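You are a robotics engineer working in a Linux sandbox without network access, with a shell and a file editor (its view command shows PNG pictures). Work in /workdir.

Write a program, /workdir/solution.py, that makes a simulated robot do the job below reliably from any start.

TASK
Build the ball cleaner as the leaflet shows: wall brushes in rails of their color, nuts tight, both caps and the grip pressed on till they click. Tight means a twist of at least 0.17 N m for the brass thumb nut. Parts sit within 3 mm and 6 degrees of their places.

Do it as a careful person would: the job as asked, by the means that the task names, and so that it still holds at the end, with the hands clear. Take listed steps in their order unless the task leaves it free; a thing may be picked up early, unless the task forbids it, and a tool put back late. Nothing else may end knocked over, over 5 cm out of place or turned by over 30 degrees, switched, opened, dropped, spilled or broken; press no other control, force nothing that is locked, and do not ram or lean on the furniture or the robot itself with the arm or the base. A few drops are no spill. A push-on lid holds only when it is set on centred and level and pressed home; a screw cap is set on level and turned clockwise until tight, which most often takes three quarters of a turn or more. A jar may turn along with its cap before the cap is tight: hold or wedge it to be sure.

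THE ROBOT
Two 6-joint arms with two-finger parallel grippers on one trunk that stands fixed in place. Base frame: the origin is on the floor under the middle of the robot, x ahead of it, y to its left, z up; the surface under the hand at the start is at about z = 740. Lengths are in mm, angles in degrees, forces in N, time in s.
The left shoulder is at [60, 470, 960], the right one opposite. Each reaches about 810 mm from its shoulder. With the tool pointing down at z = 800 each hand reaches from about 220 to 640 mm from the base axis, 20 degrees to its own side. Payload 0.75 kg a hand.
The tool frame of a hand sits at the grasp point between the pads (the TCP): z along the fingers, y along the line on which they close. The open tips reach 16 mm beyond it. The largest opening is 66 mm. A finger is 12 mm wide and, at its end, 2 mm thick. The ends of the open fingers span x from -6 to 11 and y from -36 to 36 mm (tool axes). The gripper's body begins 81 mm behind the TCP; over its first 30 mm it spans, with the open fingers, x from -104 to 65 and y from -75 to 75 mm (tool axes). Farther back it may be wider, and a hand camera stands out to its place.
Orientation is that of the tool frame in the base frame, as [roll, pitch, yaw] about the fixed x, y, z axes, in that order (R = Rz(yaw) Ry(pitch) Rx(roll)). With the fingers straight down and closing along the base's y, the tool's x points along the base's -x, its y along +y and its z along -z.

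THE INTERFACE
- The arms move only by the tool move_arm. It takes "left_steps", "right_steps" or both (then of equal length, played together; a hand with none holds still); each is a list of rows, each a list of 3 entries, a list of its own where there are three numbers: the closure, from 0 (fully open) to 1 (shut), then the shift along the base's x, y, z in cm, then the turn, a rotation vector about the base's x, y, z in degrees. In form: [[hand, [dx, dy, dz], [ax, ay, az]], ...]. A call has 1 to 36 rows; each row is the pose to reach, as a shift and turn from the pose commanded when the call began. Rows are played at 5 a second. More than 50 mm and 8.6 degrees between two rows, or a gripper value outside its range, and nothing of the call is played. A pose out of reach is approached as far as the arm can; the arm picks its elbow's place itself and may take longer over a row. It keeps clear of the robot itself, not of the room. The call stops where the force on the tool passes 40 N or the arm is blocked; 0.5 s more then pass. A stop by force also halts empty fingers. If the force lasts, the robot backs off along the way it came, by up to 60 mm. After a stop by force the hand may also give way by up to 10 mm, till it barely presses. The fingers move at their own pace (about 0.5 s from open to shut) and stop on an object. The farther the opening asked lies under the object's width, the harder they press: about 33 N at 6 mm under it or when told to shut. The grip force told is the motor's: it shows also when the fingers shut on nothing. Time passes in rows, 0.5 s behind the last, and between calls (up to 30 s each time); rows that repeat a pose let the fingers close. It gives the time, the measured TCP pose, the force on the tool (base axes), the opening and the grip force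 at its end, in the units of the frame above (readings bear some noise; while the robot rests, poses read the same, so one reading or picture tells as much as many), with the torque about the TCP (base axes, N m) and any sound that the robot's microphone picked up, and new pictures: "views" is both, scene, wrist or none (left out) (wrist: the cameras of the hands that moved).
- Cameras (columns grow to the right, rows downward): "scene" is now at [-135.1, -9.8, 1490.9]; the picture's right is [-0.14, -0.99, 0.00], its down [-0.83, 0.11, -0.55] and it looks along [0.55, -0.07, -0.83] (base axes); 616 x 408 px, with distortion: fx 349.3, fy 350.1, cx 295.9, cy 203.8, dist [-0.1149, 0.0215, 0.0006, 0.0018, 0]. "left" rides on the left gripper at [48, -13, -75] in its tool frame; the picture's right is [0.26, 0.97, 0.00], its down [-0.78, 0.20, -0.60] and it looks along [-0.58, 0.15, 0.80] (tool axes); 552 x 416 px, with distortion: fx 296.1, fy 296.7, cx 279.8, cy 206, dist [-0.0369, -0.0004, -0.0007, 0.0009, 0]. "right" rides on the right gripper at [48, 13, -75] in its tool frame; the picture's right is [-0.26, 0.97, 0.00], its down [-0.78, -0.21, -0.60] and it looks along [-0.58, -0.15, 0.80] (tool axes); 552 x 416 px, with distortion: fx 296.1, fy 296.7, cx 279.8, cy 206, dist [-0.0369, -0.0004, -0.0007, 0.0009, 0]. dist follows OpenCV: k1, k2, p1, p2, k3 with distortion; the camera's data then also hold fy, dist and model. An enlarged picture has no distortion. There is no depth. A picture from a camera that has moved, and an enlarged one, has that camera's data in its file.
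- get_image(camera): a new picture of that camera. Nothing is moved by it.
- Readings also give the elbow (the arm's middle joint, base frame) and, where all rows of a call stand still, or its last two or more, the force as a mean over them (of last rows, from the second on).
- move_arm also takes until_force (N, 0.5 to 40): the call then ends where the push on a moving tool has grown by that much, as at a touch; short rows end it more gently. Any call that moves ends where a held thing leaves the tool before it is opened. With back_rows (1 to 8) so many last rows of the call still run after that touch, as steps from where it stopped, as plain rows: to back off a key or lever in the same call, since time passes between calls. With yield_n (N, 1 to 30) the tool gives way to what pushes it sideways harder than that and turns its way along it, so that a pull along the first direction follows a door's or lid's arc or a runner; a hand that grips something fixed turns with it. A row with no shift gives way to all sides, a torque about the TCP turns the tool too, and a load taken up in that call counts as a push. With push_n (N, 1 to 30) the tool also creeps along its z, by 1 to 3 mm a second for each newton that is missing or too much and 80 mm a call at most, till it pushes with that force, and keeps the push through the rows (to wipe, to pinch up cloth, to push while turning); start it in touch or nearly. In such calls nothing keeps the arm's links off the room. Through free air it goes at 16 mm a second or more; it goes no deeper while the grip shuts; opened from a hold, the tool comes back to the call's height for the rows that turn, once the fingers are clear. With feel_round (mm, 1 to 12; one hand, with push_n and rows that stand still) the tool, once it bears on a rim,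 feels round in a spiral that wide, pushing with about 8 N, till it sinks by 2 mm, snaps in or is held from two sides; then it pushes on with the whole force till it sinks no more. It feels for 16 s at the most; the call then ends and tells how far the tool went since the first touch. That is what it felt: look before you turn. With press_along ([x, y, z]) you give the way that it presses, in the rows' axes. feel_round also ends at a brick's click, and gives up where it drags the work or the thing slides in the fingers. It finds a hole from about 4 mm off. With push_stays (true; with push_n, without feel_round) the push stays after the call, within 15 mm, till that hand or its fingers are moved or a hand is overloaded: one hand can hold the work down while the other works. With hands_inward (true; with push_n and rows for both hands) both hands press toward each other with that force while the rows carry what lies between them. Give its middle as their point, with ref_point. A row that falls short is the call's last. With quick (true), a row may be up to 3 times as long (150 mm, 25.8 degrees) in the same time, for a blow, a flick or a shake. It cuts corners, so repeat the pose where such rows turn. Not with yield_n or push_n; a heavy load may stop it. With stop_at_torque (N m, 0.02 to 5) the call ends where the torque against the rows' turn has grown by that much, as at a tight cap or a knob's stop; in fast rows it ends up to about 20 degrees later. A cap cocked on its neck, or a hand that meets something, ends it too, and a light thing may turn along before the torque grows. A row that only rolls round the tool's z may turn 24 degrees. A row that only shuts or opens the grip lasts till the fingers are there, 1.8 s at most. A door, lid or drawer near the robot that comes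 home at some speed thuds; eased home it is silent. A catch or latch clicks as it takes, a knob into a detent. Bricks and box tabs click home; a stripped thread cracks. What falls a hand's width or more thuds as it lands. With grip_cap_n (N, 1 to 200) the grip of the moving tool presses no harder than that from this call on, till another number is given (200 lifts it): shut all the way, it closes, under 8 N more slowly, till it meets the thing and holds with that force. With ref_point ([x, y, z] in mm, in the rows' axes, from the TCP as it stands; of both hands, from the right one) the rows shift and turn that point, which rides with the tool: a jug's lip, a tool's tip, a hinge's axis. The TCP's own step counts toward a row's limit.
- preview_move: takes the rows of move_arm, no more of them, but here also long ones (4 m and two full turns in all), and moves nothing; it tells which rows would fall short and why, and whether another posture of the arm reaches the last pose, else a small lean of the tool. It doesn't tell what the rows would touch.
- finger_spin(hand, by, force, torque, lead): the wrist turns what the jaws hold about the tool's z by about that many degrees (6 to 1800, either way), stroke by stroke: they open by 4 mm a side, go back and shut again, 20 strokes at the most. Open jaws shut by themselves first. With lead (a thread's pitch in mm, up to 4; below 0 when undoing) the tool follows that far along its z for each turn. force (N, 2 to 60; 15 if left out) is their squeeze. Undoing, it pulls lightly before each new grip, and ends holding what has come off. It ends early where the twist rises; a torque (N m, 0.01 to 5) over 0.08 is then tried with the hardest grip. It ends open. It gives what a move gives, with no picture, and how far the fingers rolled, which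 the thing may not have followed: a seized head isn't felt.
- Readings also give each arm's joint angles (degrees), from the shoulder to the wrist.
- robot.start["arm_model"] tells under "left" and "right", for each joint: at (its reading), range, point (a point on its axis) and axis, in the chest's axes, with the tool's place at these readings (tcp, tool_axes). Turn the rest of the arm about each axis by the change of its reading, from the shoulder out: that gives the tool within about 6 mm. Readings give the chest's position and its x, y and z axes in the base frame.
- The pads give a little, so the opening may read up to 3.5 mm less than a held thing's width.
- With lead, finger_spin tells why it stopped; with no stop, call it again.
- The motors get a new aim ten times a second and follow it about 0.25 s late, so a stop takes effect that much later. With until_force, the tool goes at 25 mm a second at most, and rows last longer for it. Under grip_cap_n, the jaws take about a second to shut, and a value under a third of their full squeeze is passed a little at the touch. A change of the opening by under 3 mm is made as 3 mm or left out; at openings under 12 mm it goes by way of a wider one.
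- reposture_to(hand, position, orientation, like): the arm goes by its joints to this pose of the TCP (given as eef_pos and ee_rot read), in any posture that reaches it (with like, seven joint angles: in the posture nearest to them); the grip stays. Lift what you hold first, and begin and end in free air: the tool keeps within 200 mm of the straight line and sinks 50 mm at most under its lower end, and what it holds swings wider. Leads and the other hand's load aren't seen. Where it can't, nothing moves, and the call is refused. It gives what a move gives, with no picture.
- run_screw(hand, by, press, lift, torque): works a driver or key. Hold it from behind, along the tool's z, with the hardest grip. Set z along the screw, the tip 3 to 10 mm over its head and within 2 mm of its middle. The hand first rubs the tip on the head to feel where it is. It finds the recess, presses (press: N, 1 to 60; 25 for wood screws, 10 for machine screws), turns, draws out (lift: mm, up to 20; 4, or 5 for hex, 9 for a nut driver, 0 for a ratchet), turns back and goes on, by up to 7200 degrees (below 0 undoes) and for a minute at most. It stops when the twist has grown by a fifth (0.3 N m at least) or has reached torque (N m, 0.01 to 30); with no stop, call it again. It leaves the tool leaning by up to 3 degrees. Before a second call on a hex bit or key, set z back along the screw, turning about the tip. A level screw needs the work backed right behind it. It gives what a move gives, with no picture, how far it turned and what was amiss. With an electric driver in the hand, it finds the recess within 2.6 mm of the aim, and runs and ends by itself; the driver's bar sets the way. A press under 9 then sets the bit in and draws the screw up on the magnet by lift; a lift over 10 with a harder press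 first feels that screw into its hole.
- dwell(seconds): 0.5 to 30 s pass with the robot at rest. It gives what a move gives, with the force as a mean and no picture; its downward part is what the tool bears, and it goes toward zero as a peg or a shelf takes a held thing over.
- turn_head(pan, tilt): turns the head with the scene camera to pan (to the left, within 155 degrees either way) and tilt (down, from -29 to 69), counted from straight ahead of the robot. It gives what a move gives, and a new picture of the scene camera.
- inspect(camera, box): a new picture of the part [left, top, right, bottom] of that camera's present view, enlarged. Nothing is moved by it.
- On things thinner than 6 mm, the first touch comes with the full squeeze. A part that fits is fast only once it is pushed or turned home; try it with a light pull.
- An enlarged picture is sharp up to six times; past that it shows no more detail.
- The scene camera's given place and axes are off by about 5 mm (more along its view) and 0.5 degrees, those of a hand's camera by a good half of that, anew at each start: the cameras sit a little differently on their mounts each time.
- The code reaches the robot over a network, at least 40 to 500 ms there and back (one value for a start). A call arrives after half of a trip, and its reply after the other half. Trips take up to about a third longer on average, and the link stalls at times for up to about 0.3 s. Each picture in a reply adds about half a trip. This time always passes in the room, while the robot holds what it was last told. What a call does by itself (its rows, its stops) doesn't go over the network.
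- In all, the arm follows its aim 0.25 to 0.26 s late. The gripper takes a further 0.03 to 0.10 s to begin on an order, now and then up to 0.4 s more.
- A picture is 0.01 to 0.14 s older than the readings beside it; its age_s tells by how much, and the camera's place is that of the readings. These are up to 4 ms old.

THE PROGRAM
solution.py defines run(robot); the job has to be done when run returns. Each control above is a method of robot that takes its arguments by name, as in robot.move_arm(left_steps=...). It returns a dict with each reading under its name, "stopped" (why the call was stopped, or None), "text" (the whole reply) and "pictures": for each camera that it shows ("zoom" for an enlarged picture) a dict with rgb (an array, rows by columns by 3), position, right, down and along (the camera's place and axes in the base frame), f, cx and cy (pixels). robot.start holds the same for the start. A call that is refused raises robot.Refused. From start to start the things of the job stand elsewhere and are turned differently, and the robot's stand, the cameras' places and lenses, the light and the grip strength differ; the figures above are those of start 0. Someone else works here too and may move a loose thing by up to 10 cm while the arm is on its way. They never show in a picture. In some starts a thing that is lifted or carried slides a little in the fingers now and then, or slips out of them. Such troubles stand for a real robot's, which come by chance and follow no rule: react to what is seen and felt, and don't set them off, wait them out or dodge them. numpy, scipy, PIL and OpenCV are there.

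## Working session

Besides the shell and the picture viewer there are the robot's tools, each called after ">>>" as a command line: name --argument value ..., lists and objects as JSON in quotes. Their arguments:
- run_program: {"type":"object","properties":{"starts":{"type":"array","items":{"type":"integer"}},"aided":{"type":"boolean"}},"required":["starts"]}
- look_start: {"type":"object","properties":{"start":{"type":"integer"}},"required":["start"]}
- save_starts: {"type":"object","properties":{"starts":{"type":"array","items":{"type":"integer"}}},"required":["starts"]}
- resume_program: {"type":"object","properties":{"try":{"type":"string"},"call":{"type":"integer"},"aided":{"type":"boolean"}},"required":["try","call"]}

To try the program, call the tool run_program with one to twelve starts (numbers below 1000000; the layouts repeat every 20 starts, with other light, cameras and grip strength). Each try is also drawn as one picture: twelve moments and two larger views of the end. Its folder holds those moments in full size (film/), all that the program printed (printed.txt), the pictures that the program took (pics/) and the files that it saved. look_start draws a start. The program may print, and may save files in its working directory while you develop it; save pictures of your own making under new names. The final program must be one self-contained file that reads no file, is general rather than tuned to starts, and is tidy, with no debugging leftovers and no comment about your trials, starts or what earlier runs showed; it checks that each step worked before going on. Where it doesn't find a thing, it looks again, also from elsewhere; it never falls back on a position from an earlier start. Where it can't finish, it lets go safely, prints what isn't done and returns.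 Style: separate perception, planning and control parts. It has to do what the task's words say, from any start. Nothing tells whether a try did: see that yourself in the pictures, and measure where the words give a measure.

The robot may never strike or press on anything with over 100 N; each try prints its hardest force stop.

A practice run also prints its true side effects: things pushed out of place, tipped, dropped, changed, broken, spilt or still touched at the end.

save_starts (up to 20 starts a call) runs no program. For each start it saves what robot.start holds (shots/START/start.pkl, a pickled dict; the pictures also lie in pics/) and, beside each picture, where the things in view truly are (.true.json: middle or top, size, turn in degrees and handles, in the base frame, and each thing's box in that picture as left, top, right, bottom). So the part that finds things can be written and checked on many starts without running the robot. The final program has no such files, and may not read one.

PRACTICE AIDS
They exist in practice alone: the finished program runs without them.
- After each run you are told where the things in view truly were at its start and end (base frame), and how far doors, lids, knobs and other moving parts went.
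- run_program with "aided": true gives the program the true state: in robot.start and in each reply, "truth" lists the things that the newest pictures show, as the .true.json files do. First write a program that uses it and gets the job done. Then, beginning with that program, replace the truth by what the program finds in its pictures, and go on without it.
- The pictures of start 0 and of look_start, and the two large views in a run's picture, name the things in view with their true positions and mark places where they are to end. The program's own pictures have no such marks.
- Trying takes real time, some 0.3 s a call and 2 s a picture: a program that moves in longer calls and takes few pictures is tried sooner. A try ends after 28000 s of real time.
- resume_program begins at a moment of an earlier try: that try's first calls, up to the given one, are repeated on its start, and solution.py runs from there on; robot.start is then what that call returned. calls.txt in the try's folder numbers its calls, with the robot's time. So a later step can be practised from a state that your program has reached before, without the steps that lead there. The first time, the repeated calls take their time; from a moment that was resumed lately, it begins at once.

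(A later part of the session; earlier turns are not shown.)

```bash
cd /workdir; ls; ls src dev runs; wc -l src/*.py dev/*.py; cat src/a_geometry.py
```

```text
dev
pics
runs
shots
solution.py
src
start0
tool_layouts.py
dev:
base.py
crop.py
dims.json
dims.py
dims_L.json
dims_R.json
dims_tub.json
e1.py
e2.py
e3.py
e4.py
fing.py
m1.py
m2.py
m3.py
m4.py
m5.py
m6.py
m7.py
m8.py
m9.py
mont.py
util.py

runs:
002_start0
003_start0
004_start0
005_start0
006_start0
006_start1

src:
a_geometry.py
c_vision.py
  270 src/a_geometry.py
  199 src/c_vision.py
   88 dev/base.py
   14 dev/crop.py
   49 dev/dims.py
   16 dev/e1.py
   21 dev/e2.py
   17 dev/e3.py
   26 dev/e4.py
    8 dev/fing.py
    9 dev/m1.py
   31 dev/m2.py
   43 dev/m3.py
    8 dev/m4.py
   11 dev/m5.py
   18 dev/m6.py
   27 dev/m7.py
    6 dev/m8.py
   25 dev/m9.py
   14 dev/mont.py
   18 dev/util.py
  918 total
"""Builds the ball cleaner from its leaflet with two soft arms and three cameras.

Lengths are in mm, angles in degrees, and poses are 4 x 4 matrices in the base frame.
"""
from collections import namedtuple

import cv2
import numpy as np
from scipy.spatial import ConvexHull
from scipy.spatial.transform import Rotation

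# =============================================================================
# Geometry: poses and solid shapes
# =============================================================================


def turn(vector):
    """Rotation matrix of a rotation vector."""
    return cv2.Rodrigues(np.radians(np.asarray(vector, float)))[0]


def turn_vector(rotation):
    return Rotation.from_matrix(rotation).as_rotvec(degrees=True)


def pose(position=(0, 0, 0), rotation=None):
    matrix = np.eye(4)
    matrix[:3, 3] = position
    if rotation is not None:
        matrix[:3, :3] = rotation
    return matrix


def upright(x=0.0, y=0.0, z=0.0, yaw=0.0):
    return pose((x, y, z), turn((0, 0, yaw)))


def inverse(matrix):
    return pose(-matrix[:3, :3].T @ matrix[:3, 3], matrix[:3, :3].T)


def apply(matrix, points):
    return np.asarray(points, float) @ matrix[:3, :3].T + matrix[:3, 3]


def twist_pose(twist):
    """Pose of six numbers: a shift and a rotation vector."""
    return pose(twist[:3], turn(twist[3:]))


def pose_twist(matrix):
    return np.r_[matrix[:3, 3], turn_vector(matrix[:3, :3])]


def adjoint(matrix):
    """Takes a small twist of the frame `matrix` to the frame that it is given in."""
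    rotation = matrix[:3, :3]
    result = np.kron(np.eye(2), rotation)
    result[:3, 3:] = np.radians(np.cross(matrix[:3, 3], rotation.T).T)
    return result


def spread(*sigmas):
    """Covariance of independent errors."""
    return np.diag(np.square(np.array(sigmas, float)))


def yaw_of(matrix):
    return np.degrees(np.arctan2(matrix[1, 0] - matrix[0, 1], matrix[0, 0] + matrix[1, 1]))


def tilt_of(matrix):
    return np.degrees(np.arccos(np.clip(matrix[2, 2], -1, 1)))


def wrap(angle, period=360.0):
    return (angle + period / 2) % period - period / 2


def polar(radius, angle):
    return radius * np.cos(np.radians(angle)), radius * np.sin(np.radians(angle))


def along(start, end, step):
    """Evenly spaced points inside a line, with its direction at each."""
    start, end = np.asarray(start, float), np.asarray(end, float)
    length = np.linalg.norm(end - start)
    count = max(1, round(length / step))
    points = start + np.outer((np.arange(count) + 0.5) / count, end - start)
    return points, np.tile((end - start) / length, (count, 1))


UP = np.array([0.0, 0.0, 1.0])


class Round:
    """An upright cylinder or cone; without a colour it is a hole."""

    def __init__(self, radius, low, high, colour=None, at=(0, 0), top_radius=None, edges=True):
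        self.radii = (radius, radius if top_radius is None else top_radius)
        self.low, self.high, self.colour, self.edges = low, high, colour, edges
        self.at = np.array(at, float)
        self.bounds = (np.r_[self.at - max(self.radii), low], np.r_[self.at + max(self.radii), high])

    def radius_at(self, z):
        return np.interp(z, (self.low, self.high), self.radii)

    def holds(self, x, y, z):
        near = np.hypot(x - self.at[0], y - self.at[1]) <= self.radius_at(z)
        return near & (z >= self.low) & (z <= self.high)

    def corners(self, step):
        """Points on its edges, each with the normals of the two faces that meet there."""
        for z, radius in zip((self.low, self.high), self.radii):
            count = max(12, round(2 * np.pi * radius / step))
            out = np.c_[(*polar(1, np.arange(count) * 360 / count), np.zeros(count))]
            yield np.r_[self.at, z] + radius * out, out, np.tile(UP, (count, 1))

    def flanks(self, step):
        """Points on its axis with their radii, from which its outline is found."""
        points = along((*self.at, self.low), (*self.at, self.high), step)[0]
        return np.c_[points, self.radius_at(points[:, 2])]


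class Prism:
    """An upright prism on a convex outline; without a colour it is a hole."""

    def __init__(self, outline, low, high, colour=None, edges=True):
        outline = np.array(outline, float)
        self.outline = outline[ConvexHull(outline).vertices]
        self.low, self.high, self.colour, self.edges = low, high, colour, edges
        sides = np.roll(self.outline, -1, axis=0) - self.outline
        self.normals = np.c_[sides[:, 1], -sides[:, 0], np.zeros(len(sides))]
        self.normals /= np.linalg.norm(self.normals, axis=1, keepdims=True)
        self.bounds = (np.r_[outline.min(0), low], np.r_[outline.max(0), high])

    def holds(self, x, y, z):
        within = True
        for corner, normal in zip(self.outline, self.normals):
            within = within & ((x - corner[0]) * normal[0] + (y - corner[1]) * normal[1] <= 0)
        return within & (z >= self.low) & (z <= self.high)

    def corners(self, step):
        for i, (corner, normal) in enumerate(zip(self.outline, self.normals)):
            following = self.outline[(i + 1) % len(self.outline)]
            lines = [((*corner, z), (*following, z), UP) for z in (self.low, self.high)]
            if normal @ self.normals[i - 1] < 0.6:
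                lines.append(((*corner, self.low), (*corner, self.high), self.normals[i - 1]))
            for start, end, other in lines:
                points = along(start, end, step)[0]
                yield points, np.tile(normal, (len(points), 1)), np.tile(other, (len(points), 1))

    def flanks(self, step):
        return np.zeros((0, 4))


def block(xs, ys, zs, colour=None, yaw=0.0, edges=True):
    outline = np.array([(x, y) for x in xs for y in ys], float) @ turn((0, 0, yaw))[:2, :2].T
    return Prism(outline, *zs, colour, edges)


def rounded(circles, low, high, colour):
    """A prism drawn tight round some circles, each given as (x, y, radius)."""
    angles = np.arange(0, 360, 15)
    outline = np.vstack([np.c_[polar(radius, angles)] + (x, y) for x, y, radius in circles])
    return Prism(outline, low, high, colour)


class Model:
    """A part made of shapes, added or cut away in their order, with points on its edges."""

    def __init__(self, shapes, step=2.5, cell=0.5):
        self.shapes, self.cell = shapes, cell
        solids = [shape for shape in shapes if shape.colour]
        self.low = np.min([shape.bounds[0] for shape in solids], axis=0)
        self.high = np.max([shape.bounds[1] for shape in solids], axis=0)
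        self.step, self._cells = step, None
        drawn = [shape for shape in shapes if shape.edges]
        found = [corner for shape in drawn for corner in shape.corners(step)]
        points, first, second = (np.vstack(column) for column in zip(*found))
        filled = sum(self.holds(points + 0.2 * (a * first + b * second)).astype(int)
                     for a in (-1, 1) for b in (-1, 1))
        real = filled % 2 == 1
        self.points, self.tangents = points[real], np.cross(first, second)[real]
        self.flanks = np.vstack([np.zeros((0, 4))] + [s.flanks(step) for s in drawn if s.colour])

    def shape_at(self, points):
        """Index of the shape that fills each point, or -1."""
        index = np.full(len(points), -1)
        for i, shape in enumerate(self.shapes):
            index[shape.holds(*points.T)] = i if shape.colour else -1
        return index

    def holds(self, points):
        return self.shape_at(points) >= 0

    @property
    def cells(self):
        """The part as a grid of shape numbers (0 is empty), to trace lines of sight through."""
        if self._cells is None:
            axes = [np.arange(a + self.cell / 2, b, self.cell) for a, b in zip(self.low, self.high)]
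            self._cells = np.zeros([len(axis) for axis in axes], np.uint8)
            for i, shape in enumerate(self.shapes):
                box = tuple(slice(*np.searchsorted(axis, ends))
                            for axis, ends in zip(axes, zip(*shape.bounds)))
                within = shape.holds(*np.ix_(*(axis[span] for axis, span in zip(axes, box))))
                self._cells[box][within] = i + 1 if shape.colour else 0
        return self._cells

    def edges(self, eye):
        """Edge points and their directions, with the outlines of round sides as seen from `eye`."""
        centres, radii = self.flanks[:, :3], self.flanks[:, 3]
        toward = eye[:2] - centres[:, :2]
        bearing = np.degrees(np.arctan2(toward[:, 1], toward[:, 0]))
        half = np.degrees(np.arccos(np.minimum(radii / np.linalg.norm(toward, axis=1), 1)))
        points = [self.points]
        for side in (-1, 1):
            out = np.c_[(*polar(1, bearing + side * half), np.zeros(len(radii)))]
            rim = centres + out * radii[:, None]
            points.append(rim[~self.holds(rim + 0.3 * out) & self.holds(rim - 0.3 * out)])
        points = np.vstack(points)
        return points, np.vstack([self.tangents, np.tile(UP, (len(points) - len(self.points), 1))])

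    def trace(self, starts, ends):
        """Shape numbers met along straight lines, one row for each line."""
        span = ends - starts
        span[np.abs(span) < 1e-9] = 1e-9
        a, b = (self.low - starts) / span, (self.high - starts) / span
        enter = np.maximum(np.minimum(a, b).max(1), 0)
        leave = np.minimum(np.maximum(a, b).min(1), 1)
        crossing = enter < leave
        if not crossing.any():
            return np.zeros((len(starts), 1), np.uint8)
        first = (starts + enter[:, None] * span - self.low)[crossing] / self.cell
        inside = ((leave - enter)[:, None] * span)[crossing] / self.cell
        count = int(np.linalg.norm(inside, axis=1).max() / 1.5) + 1
        shares = (np.arange(count, dtype=np.float32) + 0.5) / count
        index = tuple(np.clip((first[:, k, None] + inside[:, k, None] * shares).astype(int), 0, size - 1)
                      for k, size in enumerate(self.cells.shape))
        met = np.zeros((len(starts), count), np.uint8)
        met[crossing] = self.cells[index]
        return met

    def hides(self, points, eye):
        toward = eye - points
        starts = points + 3 * self.cell * toward / np.linalg.norm(toward, axis=1, keepdims=True)
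        return np.count_nonzero(self.trace(starts, np.tile(eye, (len(points), 1))), axis=1) > 1


class Wedge:
    """A convex lump of the robot: it hides what lies behind it and has a few sharp edges."""

    def __init__(self, vertices, lines=()):
        self.planes = ConvexHull(np.array(vertices, float)).equations
        sampled = [along(start, end, 1.5) for start, end in lines]
        self.points = np.vstack([np.zeros((0, 3))] + [points for points, _ in sampled])
        self.tangents = np.vstack([np.zeros((0, 3))] + [tangents for _, tangents in sampled])

    def edges(self, eye):
        return self.points, self.tangents

    def hides(self, points, eye):
        height = points @ self.planes[:, :3].T + self.planes[:, 3]
        rate = (eye - points) @ self.planes[:, :3].T
        crossing = -height / np.where(np.abs(rate) < 1e-9, 1e-9, rate)
        enter = np.where(rate < 0, crossing, 0).max(1)
        leave = np.where(rate >= 0, crossing, 1).min(1)
        return np.maximum(enter, 0) < leave
```

```bash
cd /workdir; cat src/c_vision.py; cat dev/base.py
```

```text
# =============================================================================
# Perception: fitting the models to pictures
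# =============================================================================

Fit = namedtuple("Fit", "pose cov share count")


class Picture:
    """One picture with its lens, the camera's pose as read, and its edges."""

    def __init__(self, data):
        self.rgb = np.asarray(data["rgb"])
        self.focal = np.array([data["f"], data.get("fy") or data["f"]])
        self.centre = np.array([data["cx"], data["cy"]])
        self.dist = np.zeros(5) if data.get("dist") is None else np.asarray(data["dist"], float)
        axes = np.column_stack([data["right"], data["down"], data["along"]])
        self.read = pose(data["position"], Rotation.from_matrix(axes).as_matrix())
        self.size = np.array(self.rgb.shape[1::-1])
        self.smooth = cv2.GaussianBlur(self.rgb.astype(np.float32), (0, 0), 0.7)
        self.tones = 40 * np.log(self.smooth + 40)
        slopes = [cv2.Sobel(self.tones, cv2.CV_32F, *axis, scale=0.125) for axis in ((1, 0), (0, 1))]
        self.tensor = [(slopes[a] * slopes[b]).sum(2) for a, b in ((0, 0), (0, 1), (1, 1))]
        self.grain = max(0.25, float(np.sqrt(np.percentile((self.tensor[0] + self.tensor[2])[::3, ::3], 50))))
        self._gaps = None

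    def project(self, points):
        x, y = (points[:, :2] / np.maximum(points[:, 2:], 1)).T
        k1, k2, p1, p2, _ = self.dist
        r2 = np.minimum(x * x + y * y, 3.0)
        gain = 1 + r2 * (k1 + r2 * k2)
        bent = np.c_[x * gain + 2 * p1 * x * y + p2 * (r2 + 2 * x * x),
                     y * gain + 2 * p2 * x * y + p1 * (r2 + 2 * y * y)]
        return bent * self.focal + self.centre

    def rays(self, pixels):
        """Directions of some pixels in the camera's frame, at unit depth."""
        lens = np.array([[self.focal[0], 0, self.centre[0]], [0, self.focal[1], self.centre[1]], [0, 0, 1]])
        flat = cv2.undistortPoints(np.asarray(pixels, float).reshape(-1, 1, 2), lens, self.dist)[:, 0]
        return np.c_[flat, np.ones(len(flat))]

    def shows(self, points, margin=3):
        pixels = self.project(points)
        return (points[:, 2] > 20) & np.all((pixels > margin) & (pixels < self.size - 1 - margin), axis=1)

    @property
    def gaps(self):
        """For eight edge directions, each pixel's distance from the nearest such edge."""
        if self._gaps is None:
            xx, xy, yy = (cv2.GaussianBlur(part, (0, 0), 0.8) for part in self.tensor)
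            strength = np.sqrt(np.hypot(xx - yy, 2 * xy))
            angle = 0.5 * np.arctan2(2 * xy, xx - yy)
            slopes = [(100 * strength * f(angle)).astype(np.int16) for f in (np.cos, np.sin)]
            limit = 100 * (0.5 + 1.5 * self.grain)
            edges = cv2.Canny(*slopes, 0.7 * limit, limit, L2gradient=True) > 0
            self._gaps = np.stack([
                cv2.distanceTransform((~(edges & (np.abs(wrap(np.degrees(angle) - 22.5 * k, 180)) < 20)))
                                      .astype(np.uint8), cv2.DIST_L2, 3) for k in range(8)])
        return self._gaps

    def edges_across(self, pixels, normals, reach):
        """Offsets and weights of the five strongest edges on a line across each pixel."""
        steps = np.arange(-reach - 2, reach + 3, dtype=np.float32)
        tones = 0
        for side in (-1.5, 0, 1.5):
            origins = pixels + side * normals[:, ::-1] * (1, -1)
            xs, ys = ((origins[:, k, None] + normals[:, k, None] * steps).astype(np.float32) for k in (0, 1))
            tones = tones + cv2.remap(self.tones, xs, ys, cv2.INTER_LINEAR, borderMode=cv2.BORDER_REPLICATE)
        slope = np.linalg.norm(tones[:, 2:] - tones[:, :-2], axis=2) / 6
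        before, here, after = slope[:, :-2], slope[:, 1:-1], slope[:, 2:]
        peaks = np.where((here > before) & (here >= after), here, 0)
        offsets = steps[2:-2] + 0.5 * (before - after) / np.minimum(before - 2 * here + after, -1e-6)
        best = np.argsort(-peaks, axis=1)[:, :5]
        peaks = np.maximum(np.take_along_axis(peaks, best, 1) - self.grain, 0) ** 2
        weights = peaks / (peaks + (0.4 + self.grain) ** 2) * (peaks / (peaks[:, :1] + 1e-9)) ** 0.15
        return np.where(peaks > 0, np.take_along_axis(offsets, best, 1), 99), weights


class Outline:
    """The edge points of a rigid group of models that a camera sees.

    `members` are (model, pose in the group) and `blockers` are (model, pose in the camera's frame).
    """

    def __init__(self, picture, members, placed, blockers=(), limit=700):
        self.picture = picture
        eye = inverse(placed)[:3, 3]
        points, tangents = [], []
        for model, where in members:
            own_points, own_tangents = model.edges(apply(inverse(where), eye))
            points.append(apply(where, own_points))
            tangents.append(own_tangents @ where[:3, :3].T)
        points, tangents = np.vstack(points), np.vstack(tangents)
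        seen = np.flatnonzero(picture.shows(apply(placed, points)))
        seen = seen[thinned(len(seen), 2 * limit)]
        hiding = [member for member in members if isinstance(member[0], Model)]
        for model, where in hiding + [(model, inverse(placed) @ at) for model, at in blockers]:
            if len(seen):
                local = inverse(where)
                seen = seen[~model.hides(apply(local, points[seen]), apply(local, eye))]
        seen = seen[thinned(len(seen), limit)]
        self.points, self.tangents = points[seen], tangents[seen]

    def __len__(self):
        return len(self.points)

    def view(self, placed):
        """Pixels, edge normals, and the pixels' motion for each unit of twist."""
        spots = apply(placed, self.points)
        pixels = self.picture.project(spots)
        by_shift = np.stack([self.picture.project(spots + 0.01 * axis) - pixels
                             for axis in placed[:3, :3].T], axis=2) / 0.01
        by_turn = np.radians(np.cross(self.points[:, None], by_shift))
        runs = np.einsum("nij,nj->ni", by_shift, self.tangents)
        normals = runs[:, ::-1] * (1, -1) / (np.linalg.norm(runs, axis=1, keepdims=True) + 1e-9)
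        return pixels, normals, np.concatenate([by_shift, by_turn], axis=2)


def thinned(count, limit):
    """Indices of at most `limit` of `count` things, spread over all of them."""
    return np.sort(np.random.default_rng(0).permutation(count)[:limit])


def search(outline, placed, cov, keep=4):
    """Draws poses from the prior and returns the few whose edges lie nearest to the picture's."""
    picture, random = outline.picture, np.random.default_rng(0)
    pixels, normals, motion = (part[thinned(len(outline), 200)] for part in outline.view(placed))
    root = np.linalg.cholesky(cov)
    motion = (motion @ root).astype(np.float32)
    scatter = np.sqrt(np.square(motion).sum((1, 2)).mean())
    direction = np.round(np.degrees(np.arctan2(normals[:, 1], normals[:, 0])) / 22.5).astype(int) % 8

    def cost(draws, slack):
        spots = pixels[:, :, None] + motion @ draws.T.astype(np.float32) + 0.5
        xs, ys = (np.clip(spots[:, k].astype(int), 0, picture.size[k] - 1) for k in (0, 1))
        gaps = np.minimum(picture.gaps[direction[:, None], ys, xs] / slack, 1)
        return gaps.mean(0) + 0.004 * np.square(draws).sum(1)

    def distinct(draws, costs, count, apart):
        order = np.argsort(costs)[:400]
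        draws, shifts = draws[order], motion[::10] @ draws[order].T
        free, chosen = np.ones(len(draws), bool), []
        while free.any() and len(chosen) < count:
            chosen.append(np.argmax(free))
            free &= np.sqrt(np.square(shifts - shifts[..., chosen[-1], None]).sum(1).mean(0)) > apart
        return draws[chosen]

    draws = 1.3 * random.standard_normal((2500, 6))
    draws[0] = 0
    slack = max(3.0, 0.35 * scatter)
    seeds = distinct(draws, cost(draws, slack), 10, 0.7 * slack)
    stiffness = np.einsum("nij,nik->jk", motion, motion) / len(motion)
    while True:
        step = np.linalg.cholesky(np.linalg.inv(stiffness / (0.3 * slack) ** 2 + 4 * np.eye(6)))
        slack = max(2.5, 0.75 * slack)
        draws = seeds[:, None] + random.standard_normal((len(seeds), 80, 6)) @ step.T
        draws[:, 0] = seeds
        costs = cost(draws.reshape(-1, 6), slack).reshape(len(seeds), -1)
        seeds = draws[np.arange(len(seeds)), costs.argmin(1)]
        if slack == 2.5:
            return [root @ seed for seed in distinct(seeds, costs.min(1), keep, 2.0)]


def refine(outline, prior, cov, twist, windows=(2.5, 1.8, 1.2, 0.9)):
    """Pulls the outline onto the nearest edges; returns the twist, its information and the support."""
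    stiffness = np.linalg.inv(cov)
    for window in windows:
        pixels, normals, motion = outline.view(prior @ twist_pose(twist))
        offsets, strengths = outline.picture.edges_across(pixels, normals, int(3 * window) + 1)
        rows = np.einsum("ni,nij->nj", normals, motion)
        worth = min(1.0, 60 / len(outline)) / 0.6 ** 2
        change = np.zeros(6)
        for _ in range(4):
            nearness = strengths * np.exp(-0.5 * np.square((offsets - (rows @ change)[:, None]) / window))
            weights = worth * nearness / (nearness.sum(1, keepdims=True) + 0.15)
            information = rows.T @ (rows * weights.sum(1, keepdims=True))
            pull = rows.T @ (weights * offsets).sum(1)
            change = np.linalg.solve(information + stiffness, pull - stiffness @ twist)
        twist = twist + change
    return twist, information, float(nearness.max(1).mean())


def fit(picture, members, prior, cov, blockers=()):
    """The pose of a group of models in the camera's frame, from a prior with its covariance.

    The result's share tells how much of the outline lies on edges of the picture.
    """
    outline = Outline(picture, members, prior, blockers)
    if len(outline) < 12:
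        return Fit(prior, cov, 0.0, len(outline))
    stiffness = np.linalg.inv(cov)
    tries = [refine(outline, prior, cov, seed) for seed in [np.zeros(6)] + search(outline, prior, cov)]
    twist = max(tries, key=lambda found: found[2] - 0.004 * found[0] @ stiffness @ found[0])[0]
    outline = Outline(picture, members, prior @ twist_pose(twist), blockers)
    if len(outline) < 12:
        return Fit(prior, cov, 0.0, len(outline))
    twist, information, share = refine(outline, prior, cov, twist, (1.8, 1.2, 0.9, 0.9))
    return Fit(prior @ twist_pose(twist), np.linalg.inv(information + stiffness), share, len(outline))


import numpy as np, pickle, time
from scipy.spatial.transform import Rotation as Rot
def rpy(r): return Rot.from_euler('xyz', r, degrees=True).as_matrix()
def Rz(a): return Rot.from_euler('z', a, degrees=True).as_matrix()
def Ry(a): return Rot.from_euler('y', a, degrees=True).as_matrix()
def Rx(a): return Rot.from_euler('x', a, degrees=True).as_matrix()
DOWN = np.diag([-1.,1,-1])
LOG=[]
class Bot:
    def __init__(s, robot):
        s.r=robot; s.last=robot.start; s.grip={'left':0.,'right':0.}; s.n=0
    def pose(s,h): return np.array(s.last[h+'_eef_pos']), rpy(s.last[h+'_ee_rot'])
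    def rec(s,r,tag=''):
        s.last={**s.last,**r}; s.n+=1
        LOG.append({k:v for k,v in r.items()}); LOG[-1]['tag']=tag
        return r
    def show(s,h,tag=''):
        l=s.last
        print(f"[{s.n}] {tag} t={l['time']} {h} p={l[h+'_eef_pos']} r={l[h+'_ee_rot']} F={l[h+'_force']} T={l[h+'_torque']} w={l[h+'_grip_width']} gf={l[h+'_gripper_force']} q={l[h+'_joint angles']} stop={l['stopped']}")
    def rel(s,h,dp,rv=(0,0,0),grip=None,step=30,hold=1,**kw):
        dp=np.array(dp,float); rv=np.array(rv,float)
        if grip is not None: s.grip[h]=grip
        n=int(max(1,np.ceil(np.linalg.norm(dp)/step),np.ceil(np.linalg.norm(rv)/7)))
        rows=[[s.grip[h],list(dp*(i+1)/n/10),list(rv*(i+1)/n)] for i in range(n)]
        rows+= [rows[-1]]*hold
        return s.rec(s.r.move_arm(**{h+'_steps':rows},**kw))
    def goto(s,h,p,R,it=1,**kw):
        for i in range(it):
            p0,R0=s.pose(h)
            r=s.rel(h,np.array(p)-p0,Rot.from_matrix(R@R0.T).as_rotvec(degrees=True),**kw)
        return r
    def img(s,c,tag=''): return s.rec(s.r.get_image(camera=c),tag)
    def zoom(s,c,box,tag=''): return s.rec(s.r.inspect(camera=c,box=box),tag)
    def save(s): pickle.dump(LOG,open('log.pkl','wb'))
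class Kin:
    def __init__(s,m,chest):
        k=[0,1,3,4,5,6]
        s.q0=np.array(m['at'])[k]; s.rng=np.array(m['range'])[k]; s.pt=np.array(m['point'])[k]+chest; s.ax=np.array(m['axis'])[k]
        s.ax/=np.linalg.norm(s.ax,axis=1)[:,None]
        s.p0=np.array(m['tcp'])+chest; s.R0=Rot.from_matrix(np.array(m['tool_axes']).T).as_matrix()
    def fk(s,q,jac=False):
        R=np.eye(3); t=np.zeros(3); A=[];P=[]
        for i in range(6):
            A.append(R@s.ax[i]); P.append(R@s.pt[i]+t)
            Ri=Rot.from_rotvec(s.ax[i]*(q[i]-s.q0[i]),degrees=True).as_matrix()
            t=t+R@(s.pt[i]-Ri@s.pt[i]); R=R@Ri
        p=R@s.p0+t; Rt=R@s.R0
        if not jac: return p,Rt
        A=np.array(A); J=np.vstack([np.radians(np.cross(A,p-np.array(P))).T,A.T])
        return p,Rt,J
    def ik(s,p,R,q):
        q=np.array(q,float)
        for i in range(60):
            pp,RR,J=s.fk(q,True)
            e=np.r_[p-pp,Rot.from_matrix(R@RR.T).as_rotvec(degrees=True)*3]; J[3:]*=3
            if np.abs(e).max()<1e-3: break
            d=np.linalg.solve(J.T@J+1e-2*np.eye(6),J.T@e); q+=d*min(1,20/np.abs(d).max())
            q[2]=max(q[2],2)
        return q,np.abs(e).max()
def q6(r,h): return np.array(r[h+'_joint angles'])[[0,1,3,4,5,6]]
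def lean(h,p,maxr=585,yaw=0):
    sh=np.array([60,470 if h=='left' else -470,960.])
    d=np.array(p)-sh; az=np.degrees(np.arctan2(d[1],d[0]))
    for a in range(0,80):
        R=Rz(az)@Ry(-a)@Rz(-az)@Rz(yaw)@DOWN
        if np.linalg.norm(np.array(p)-200*R[:,2]-sh)<maxr: return R
class Two(Bot):
    def __init__(s,robot):
        Bot.__init__(s,robot)
        s.K={h:Kin(robot.start['arm_model'][h],np.array([0,0,960.])) for h in('left','right')}
        s.cmd={h:s.pose(h) for h in('left','right')}
    def go(s,tg,grip=None,step=45,**kw):
        n=1;D={}
        for h,(p,R) in tg.items():
            p0,R0=s.cmd[h]; D[h]=(np.array(p)-p0,Rot.from_matrix(R@R0.T).as_rotvec(degrees=True))
            n=max(n,np.ceil(np.linalg.norm(D[h][0])/step),np.ceil(np.linalg.norm(D[h][1])/8.2))
        n=int(n); a={}
        for h,(dp,rv) in D.items():
            if grip is not None: s.grip[h]=grip
            q=q6(s.last,h); p0,R0=s.cmd[h]
            for i in range(n):
                q,e=s.K[h].ik(p0+dp*(i+1)/n,Rot.from_rotvec(rv*(i+1)/n,degrees=True).as_matrix()@R0,q)
                if e>0.1 or (q<s.K[h].rng[:,0]).any() or (q>s.K[h].rng[:,1]).any(): print('UNREACH',h,tg[h][0],i,q.round(),e)
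            a[h+'_steps']=[[s.grip[h],list(dp*(i+1)/n/10),list(rv*(i+1)/n)] for i in range(n)]
            s.cmd[h]=(np.array(tg[h][0],float),tg[h][1])
        r=s.rec(s.r.move_arm(**a,**kw))
        if r['stopped']: print('STOP',r['stopped'])
        return r
```

```bash
cd /workdir; cat dev/fing.py dev/dims.py dev/dims.json dev/util.py dev/m6.py; cat dev/e4.py
```

```text
def finger_parts(side):
    flip=lambda pts:[(x+2.3,side*y,z+.7) for x,y,z in pts]
    tip=Wedge(flip([(6.5,0,17),(-4.5,0,17),(6.5,3,17),(-4.5,3,17),(19,0,-42),(-24,3,-42),(19,26,-42),(-24,26,-42)]),
              [flip(l) for l in (((5.6,.3,16),(-3.8,.3,16)),((5.6,1.5,16),(14.6,16.9,-25)),((-3.8,0,16),(-17.9,3.8,-25)))])
    root=Wedge(flip([(x,y,z) for y in(3,36) for x,z in((17,-36),(25,-42),(30,-55),(30,-80),(-30,-80),(-22,-40))]))
    return tip,root
FINGERS={s:finger_parts(s) for s in(-1,1)}
def fingers(w): return [(p,pose((0,s*w/2,0))) for s in(-1,1) for p in FINGERS[s]]
D=dict(
 base=95,base_r=18,base_h=10,floor_h=18,rim_o=79,rim_i=70,rim_h=80,wall_o=77,lip=5,boss_r=11,boss_h=80,stud_R=88,stud_a=110,stud_r=3,stud_h=103,post_r=4,post_h=52,
 rail_b=66.5,rail_f=59,rail_t=3,rail_w=21,rail_s=3,rail_l=16,rail_h=66,
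 fb_r=47,fb_h=4,fb_br=45,fb_bh=13,hub_r=11,hub_h=24,hub_i=4.8,
 wb_w=20,wb_t=3,wb_h=60,wb_bw=12,wb_b0=4,wb_b1=48,
 ro_r=10,ro_h=30,pad_R=45,pad_t=2,pad_0=2,pad_1=27,sh_r=6,sh_h=66,sq=4.5,sq_h=78,pin_r=3,pin_h=88,
 ring_o=79,ring_i=69,ring_h=5,ear_r=11,ear_i=4.2,
 lid_r=79,lid_h=5,lid_i=9.5,port_x=-45,port_o=25,port_i=21.5,port_h=17,
 bu_r=15,bu_0=5,bu_h=19,bu_n=8.5,bu_i=6.6,
 nut_r=12.5,nut_0=6,nut_h=17,nut_n=7,
 cap_r=29,cap_h=13,sc_r=10.5,sc_h=15.5,
 cr_r=12,cr_r2=9,cr_L=62,cr_h=8,cr_sq=5,cr_p=4,cr_ph=36,
 gr_r=11,gr_R=12.5,gr_0=28,gr_h=38,
 bx=140,by=160,bh=9,
 # positions on the boards
 Lx=570,Ly=299,Rx=570,Ry=-281,wbx=465,rox=478,roy=300,crx=465,cry=-245.5)
def models(d):
    d=type('D',(),d); M={}
    studs=[polar(d.stud_R,a) for a in (0,d.stud_a,-d.stud_a)]
    c=d.base-d.base_r
    s=[rounded([(x,y,d.base_r) for x in(-c,c) for y in(-c,c)],0,d.base_h,'green'),
       Round(d.wall_o,d.base_h,d.rim_h-d.lip,'green'),Round(d.rim_o,d.rim_h-d.lip,d.rim_h,'green'),Round(d.rim_i,d.floor_h,d.rim_h),Round(d.post_r,d.floor_h,d.post_h,'green')]
    for at in studs: s+=[Round(d.boss_r,d.base_h,d.boss_h,'green',at),Round(d.stud_r,d.boss_h,d.stud_h-1.5,'steel',at),Round(d.stud_r,d.stud_h-1.5,d.stud_h,'steel',at,top_radius=d.stud_r-1.2)]
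    for a,col in((45,'blue'),(135,'red'),(-135,'blue'),(-45,'red')):
        z=(d.floor_h,d.rail_h)
        s+=[block((d.rail_f-d.rail_t,d.rail_b+2),(-d.rail_w-d.rail_s,d.rail_w+d.rail_s),z,col,a),block((d.rail_f,d.rail_b),(-d.rail_w,d.rail_w),z,None,a),block((d.rail_f-d.rail_t-1,d.rail_f+1),(-d.rail_l,d.rail_l),z,None,a)]
    M['tub']=Model(s,3,1)
    M['floor']=Model([Round(d.fb_r,0,d.fb_h,'black'),Round(d.fb_br,d.fb_h,d.fb_bh,'yellow',edges=False),Round(d.hub_r,d.fb_h,d.hub_h,'black'),Round(d.hub_i,0,d.hub_h)])
    M['wall']=Model([block((-d.wb_t,d.wb_t),(-d.wb_w,d.wb_w),(0,d.wb_h),'red'),block((-13,-d.wb_t),(-d.wb_bw,d.wb_bw),(d.wb_b0,d.wb_b1),'black',edges=False)])
    M['rotor']=Model([Round(d.ro_r,0,d.ro_h,'orange')]+[block((0,d.pad_R),(-d.pad_t,d.pad_t),(d.pad_0,d.pad_1),'orange',a) for a in(60,180,-60)]+[Round(d.sh_r,d.ro_h,d.sh_h,'steel'),block((-d.sq,d.sq),(-d.sq,d.sq),(d.sh_h,d.sq_h),'steel'),Round(d.pin_r,d.sq_h,d.pin_h,'steel')])
    def ears(h,col): return [x for at in studs for x in (Round(d.ear_r,0,h,col,at),Round(d.ear_i,0,h,None,at))]
    M['ring']=Model([Round(d.ring_o,0,d.ring_h,'black'),Round(d.ring_i,0,d.ring_h)]+ears(d.ring_h,'black'),3)
    M['lid']=Model([Round(d.lid_r,0,d.lid_h,'cream'),Round(d.lid_i,0,d.lid_h),Round(d.port_o,d.lid_h,d.port_h,'cream',(d.port_x,0)),Round(d.port_i,0,d.port_h,None,(d.port_x,0))]+ears(d.lid_h,'cream'),3)
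    M['bush']=Model([Round(d.bu_n,0,d.bu_0,'teal'),Round(d.bu_r,d.bu_0,d.bu_h,'teal'),Round(d.bu_i,0,d.bu_h)])
    M['nut']=Model([Round(d.nut_n,0,d.nut_0,'brass'),Round(d.nut_r,d.nut_0,d.nut_h,'brass')])
    M['cap']=Model([Round(d.cap_r,0,d.cap_h,'green')])
    M['scap']=Model([Round(d.sc_r,0,d.sc_h,'black')])
    M['crank']=Model([rounded([(0,0,d.cr_r),(0,-d.cr_L,d.cr_r2)],0,d.cr_h,'steel'),block((-d.cr_sq,d.cr_sq),(-d.cr_sq,d.cr_sq),(0,d.cr_h)),Round(d.cr_p,d.cr_h,d.cr_ph,'steel',(0,-d.cr_L))])
    M['grip']=Model([Round(d.gr_r,0,d.gr_0,'red'),Round(d.gr_R,d.gr_0,d.gr_h,'red')])
    M['board']=Model([block((-d.bx,d.bx),(-d.by,d.by),(0,d.bh),'wood')],6,1.5)
    return M
def layout(d):
    d=type('D',(),d)
    L=[('board',upright(d.Lx,d.Ly,740)),('floor',upright(605,362,749)),('ring',upright(605,362,761)),('rotor',upright(d.rox,d.roy,749,60)),('bush',upright(472,405,749))]+[('wall',upright(d.wbx+70*i,185,749)) for i in range(4)]
    R=[('board',upright(d.Rx,d.Ry,740)),('lid',upright(605,-342,761)),('crank',upright(d.crx,d.cry,749)),('cap',upright(472,-168,749)),('scap',upright(530,-218,749)),('grip',upright(470,-390,749))]+[('nut',upright(545+65*i,-155,749)) for i in range(3)]
    return L,R

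import os,json
if os.path.exists('dev/dims.json'): D.update(json.load(open('dev/dims.json')))
{"base_r":19,"base_h":10,"floor_h":18.5,"rim_i":70,"wall_o":74,"post_h":53,"rail_b":66.25,"rail_f":59.25,"rail_w":20.5,"rail_s":4,"Ly":300,"by":160,"fb_h":2.5,"hub_r":11.5,"hub_i":4.4,"ro_h":31.5,"pad_R":44,"pad_t":1.75,"pad_0":1.5,"pad_1":28,"sh_h":69,"sq":4.25,"sq_h":80.5,"ring_i":70,"bu_0":7,"bu_i":6.4,"bu_n":9.5,
"Ry":-280,"crx":465,"cry":-245.5,"lid_i":10,"port_x":-46,"port_o":26,"port_i":22.5,"nut_0":7,"nut_n":6,"cr_sq":4.5,"cr_h":8,"gr_h":39,"gr_0":30,"gr_r":10.5,"gr_R":12}
import json,pickle,glob,time,sys,os
np.set_printoptions(precision=2,suppress=True,linewidth=170)
def load(f):
    j=json.load(open(f[:-4]+'.json')); j['rgb']=cv2.imread(f)[:,:,::-1].copy(); return Picture(j)
def draw(pic,items,scale=2,box=None,gamma=0.8):
    im=(255*(pic.rgb[:,:,::-1]/255.)**gamma).astype(np.uint8)
    x0,y0,x1,y1=box or (0,0,*pic.size)
    im=cv2.resize(im[y0:y1,x0:x1],None,fx=scale,fy=scale,interpolation=cv2.INTER_CUBIC)
    for members,T,bl,col in items:
        o=Outline(pic,members,T,bl,limit=3000)
        for u,v in pic.project(apply(T,o.points)):
            cv2.circle(im,(int(((u-x0+.5)*scale-.5)*4),int(((v-y0+.5)*scale-.5)*4)),4,col,-1,cv2.LINE_AA,2)
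    return im
def ground(pic,C,uv,z):
    d=pic.rays([uv])[0]@C[:3,:3].T; return C[:3,3]+d*(z-C[2,3])/d[2]
def camcov(Tcb,st,sr):
    A=adjoint(inverse(Tcb)); return A@spread(st,st,st,sr,sr,sr)@A.T
def hand(r,h): return pose(r[h+'_eef_pos'],Rotation.from_euler('xyz',r[h+'_ee_rot'],degrees=True).as_matrix())
for f in('src/a_geometry.py','src/c_vision.py','dev/util.py','dev/fing.py','dev/dims.py'): exec(open(f).read())
M=models(D); L,R=layout(D); G={'tub':[('tub',np.eye(4))],'L':L,'R':R}
data=[]
def mount(run,h):
    r=pickle.load(open(f'shots/{run[-1]}/start.pkl','rb')); pic=Picture(r['pictures'][h]); pr=inverse(inverse(hand(r,h))@pic.read)
    return fit(pic,fingers(r[h+'_grip_width']),pr,camcov(pr,3,.3)).pose
def add(pic,g,T,bl,st,sr,name):
    pr=inverse(pic.read)@T; r=fit(pic,[(M[n],p) for n,p in G[g]],pr,camcov(pr,st,sr),bl)
    print(name,g,round(r.share,2),r.count,pose_twist(inverse(pic.read)@T@inverse(r.pose))); data.append([pic,g,r.pose,bl,name])
for f,g,T in(('012','tub',upright(513,11,740,-4)),('013','L',np.eye(4)),('014','R',np.eye(4))): add(load(f'runs/003_start0/pics/{f}_zoom.png'),g,T,(),4,.4,f)
for run,h,idx,g,T in(('006_start0','left',(2,3,4,5,6,7,8),'L',np.eye(4)),('006_start0','right',(2,3,4,5,6),'R',np.eye(4)),('006_start0','left',(7,8),'tub',upright(513,11,740,-4)),('004_start0','left',(2,4,6,8),'tub',upright(513,11,740,-4)),('006_start1','left',(7,8),'tub',upright(348,47.5,740,13))):
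    log=pickle.load(open(f'runs/{run}/log.pkl','rb')); mt=mount(run,h)
    for i in idx:
        r=log[i]; add(Picture(r['pictures'][h]),g,T,[(m,mt@p) for m,p in fingers(r[h+'_grip_width'])],5,2.5,f'{run}{h}{i}')
def sheet(M,G):
    ims=[draw(p,[([(M[n],q) for n,q in G[g]],T,bl,(255,0,255))],1)[:411,:552] for p,g,T,bl,_ in data[3:]]
    cv2.imwrite('/tmp/a.png',np.vstack([np.hstack(ims[i:i+4]) for i in range(0,20,4)]))
sheet(M,G)
def run(robot):
    b=Two(robot)
    tub=[t for t in robot.start['truth'] if 'tub' in t['name']][0]; c=np.array(tub['centre'])
    L=lambda p,yaw=0:(p,lean('left',p,yaw=yaw)); Rr=lambda p,yaw=0:(p,lean('right',p,yaw=yaw))
    b.go({'left':L([350,300,980]),'right':Rr([350,-300,980])})
    b.rec(robot.turn_head(pan=0,tilt=48))
    if abs(c[0]-515)<1:
        b.go({'left':L([460,185,835]),'right':Rr([465,-250,800])},views='wrist')
        b.go({'left':L([473,291,860]),'right':Rr([470,-370,810])},views='wrist')
        b.go({'left':L([475,405,850]),'right':Rr([570,-342,830])},views='wrist')
        b.go({'left':L([475,405,790]),'right':Rr([535,-190,790])},views='wrist')
        b.go({'left':L([590,362,840]),'right':Rr([472,-168,790])},views='wrist')
        b.go({'left':L([500,200,880],-80),'right':Rr([400,-250,900])},views='wrist')
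        b.go({'left':L([465,185,830],-80)},views='wrist')
        b.go({'left':L([400,250,900],0)})
        for g in (0.25,0.5,0.75,1.0):
            b.go({'left':b.cmd['left'],'right':b.cmd['right']},grip=g,views='wrist'); b.show('left'); 
    else:
        b.go({'left':L([c[0]-30,c[1]+10,900])},grip=1.0,views='wrist')
        b.go({'left':L([c[0]-30,c[1]+10,805])},views='both'); b.show('left')
        b.go({'left':L([c[0]-100,c[1]+10,805])},step=15,views='both'); b.show('left')
        b.go({'left':L([c[0]-220,c[1]+10,805])},step=15,views='both'); b.show('left')
        b.go({'left':L([c[0]-205,c[1]+10,805])},step=15)
        b.go({'left':L([c[0]-205,c[1]+10,900])},grip=0,views='both')
        b.go({'left':L([c[0]-160,c[1]+10,870])},views='wrist')
    b.save()
```

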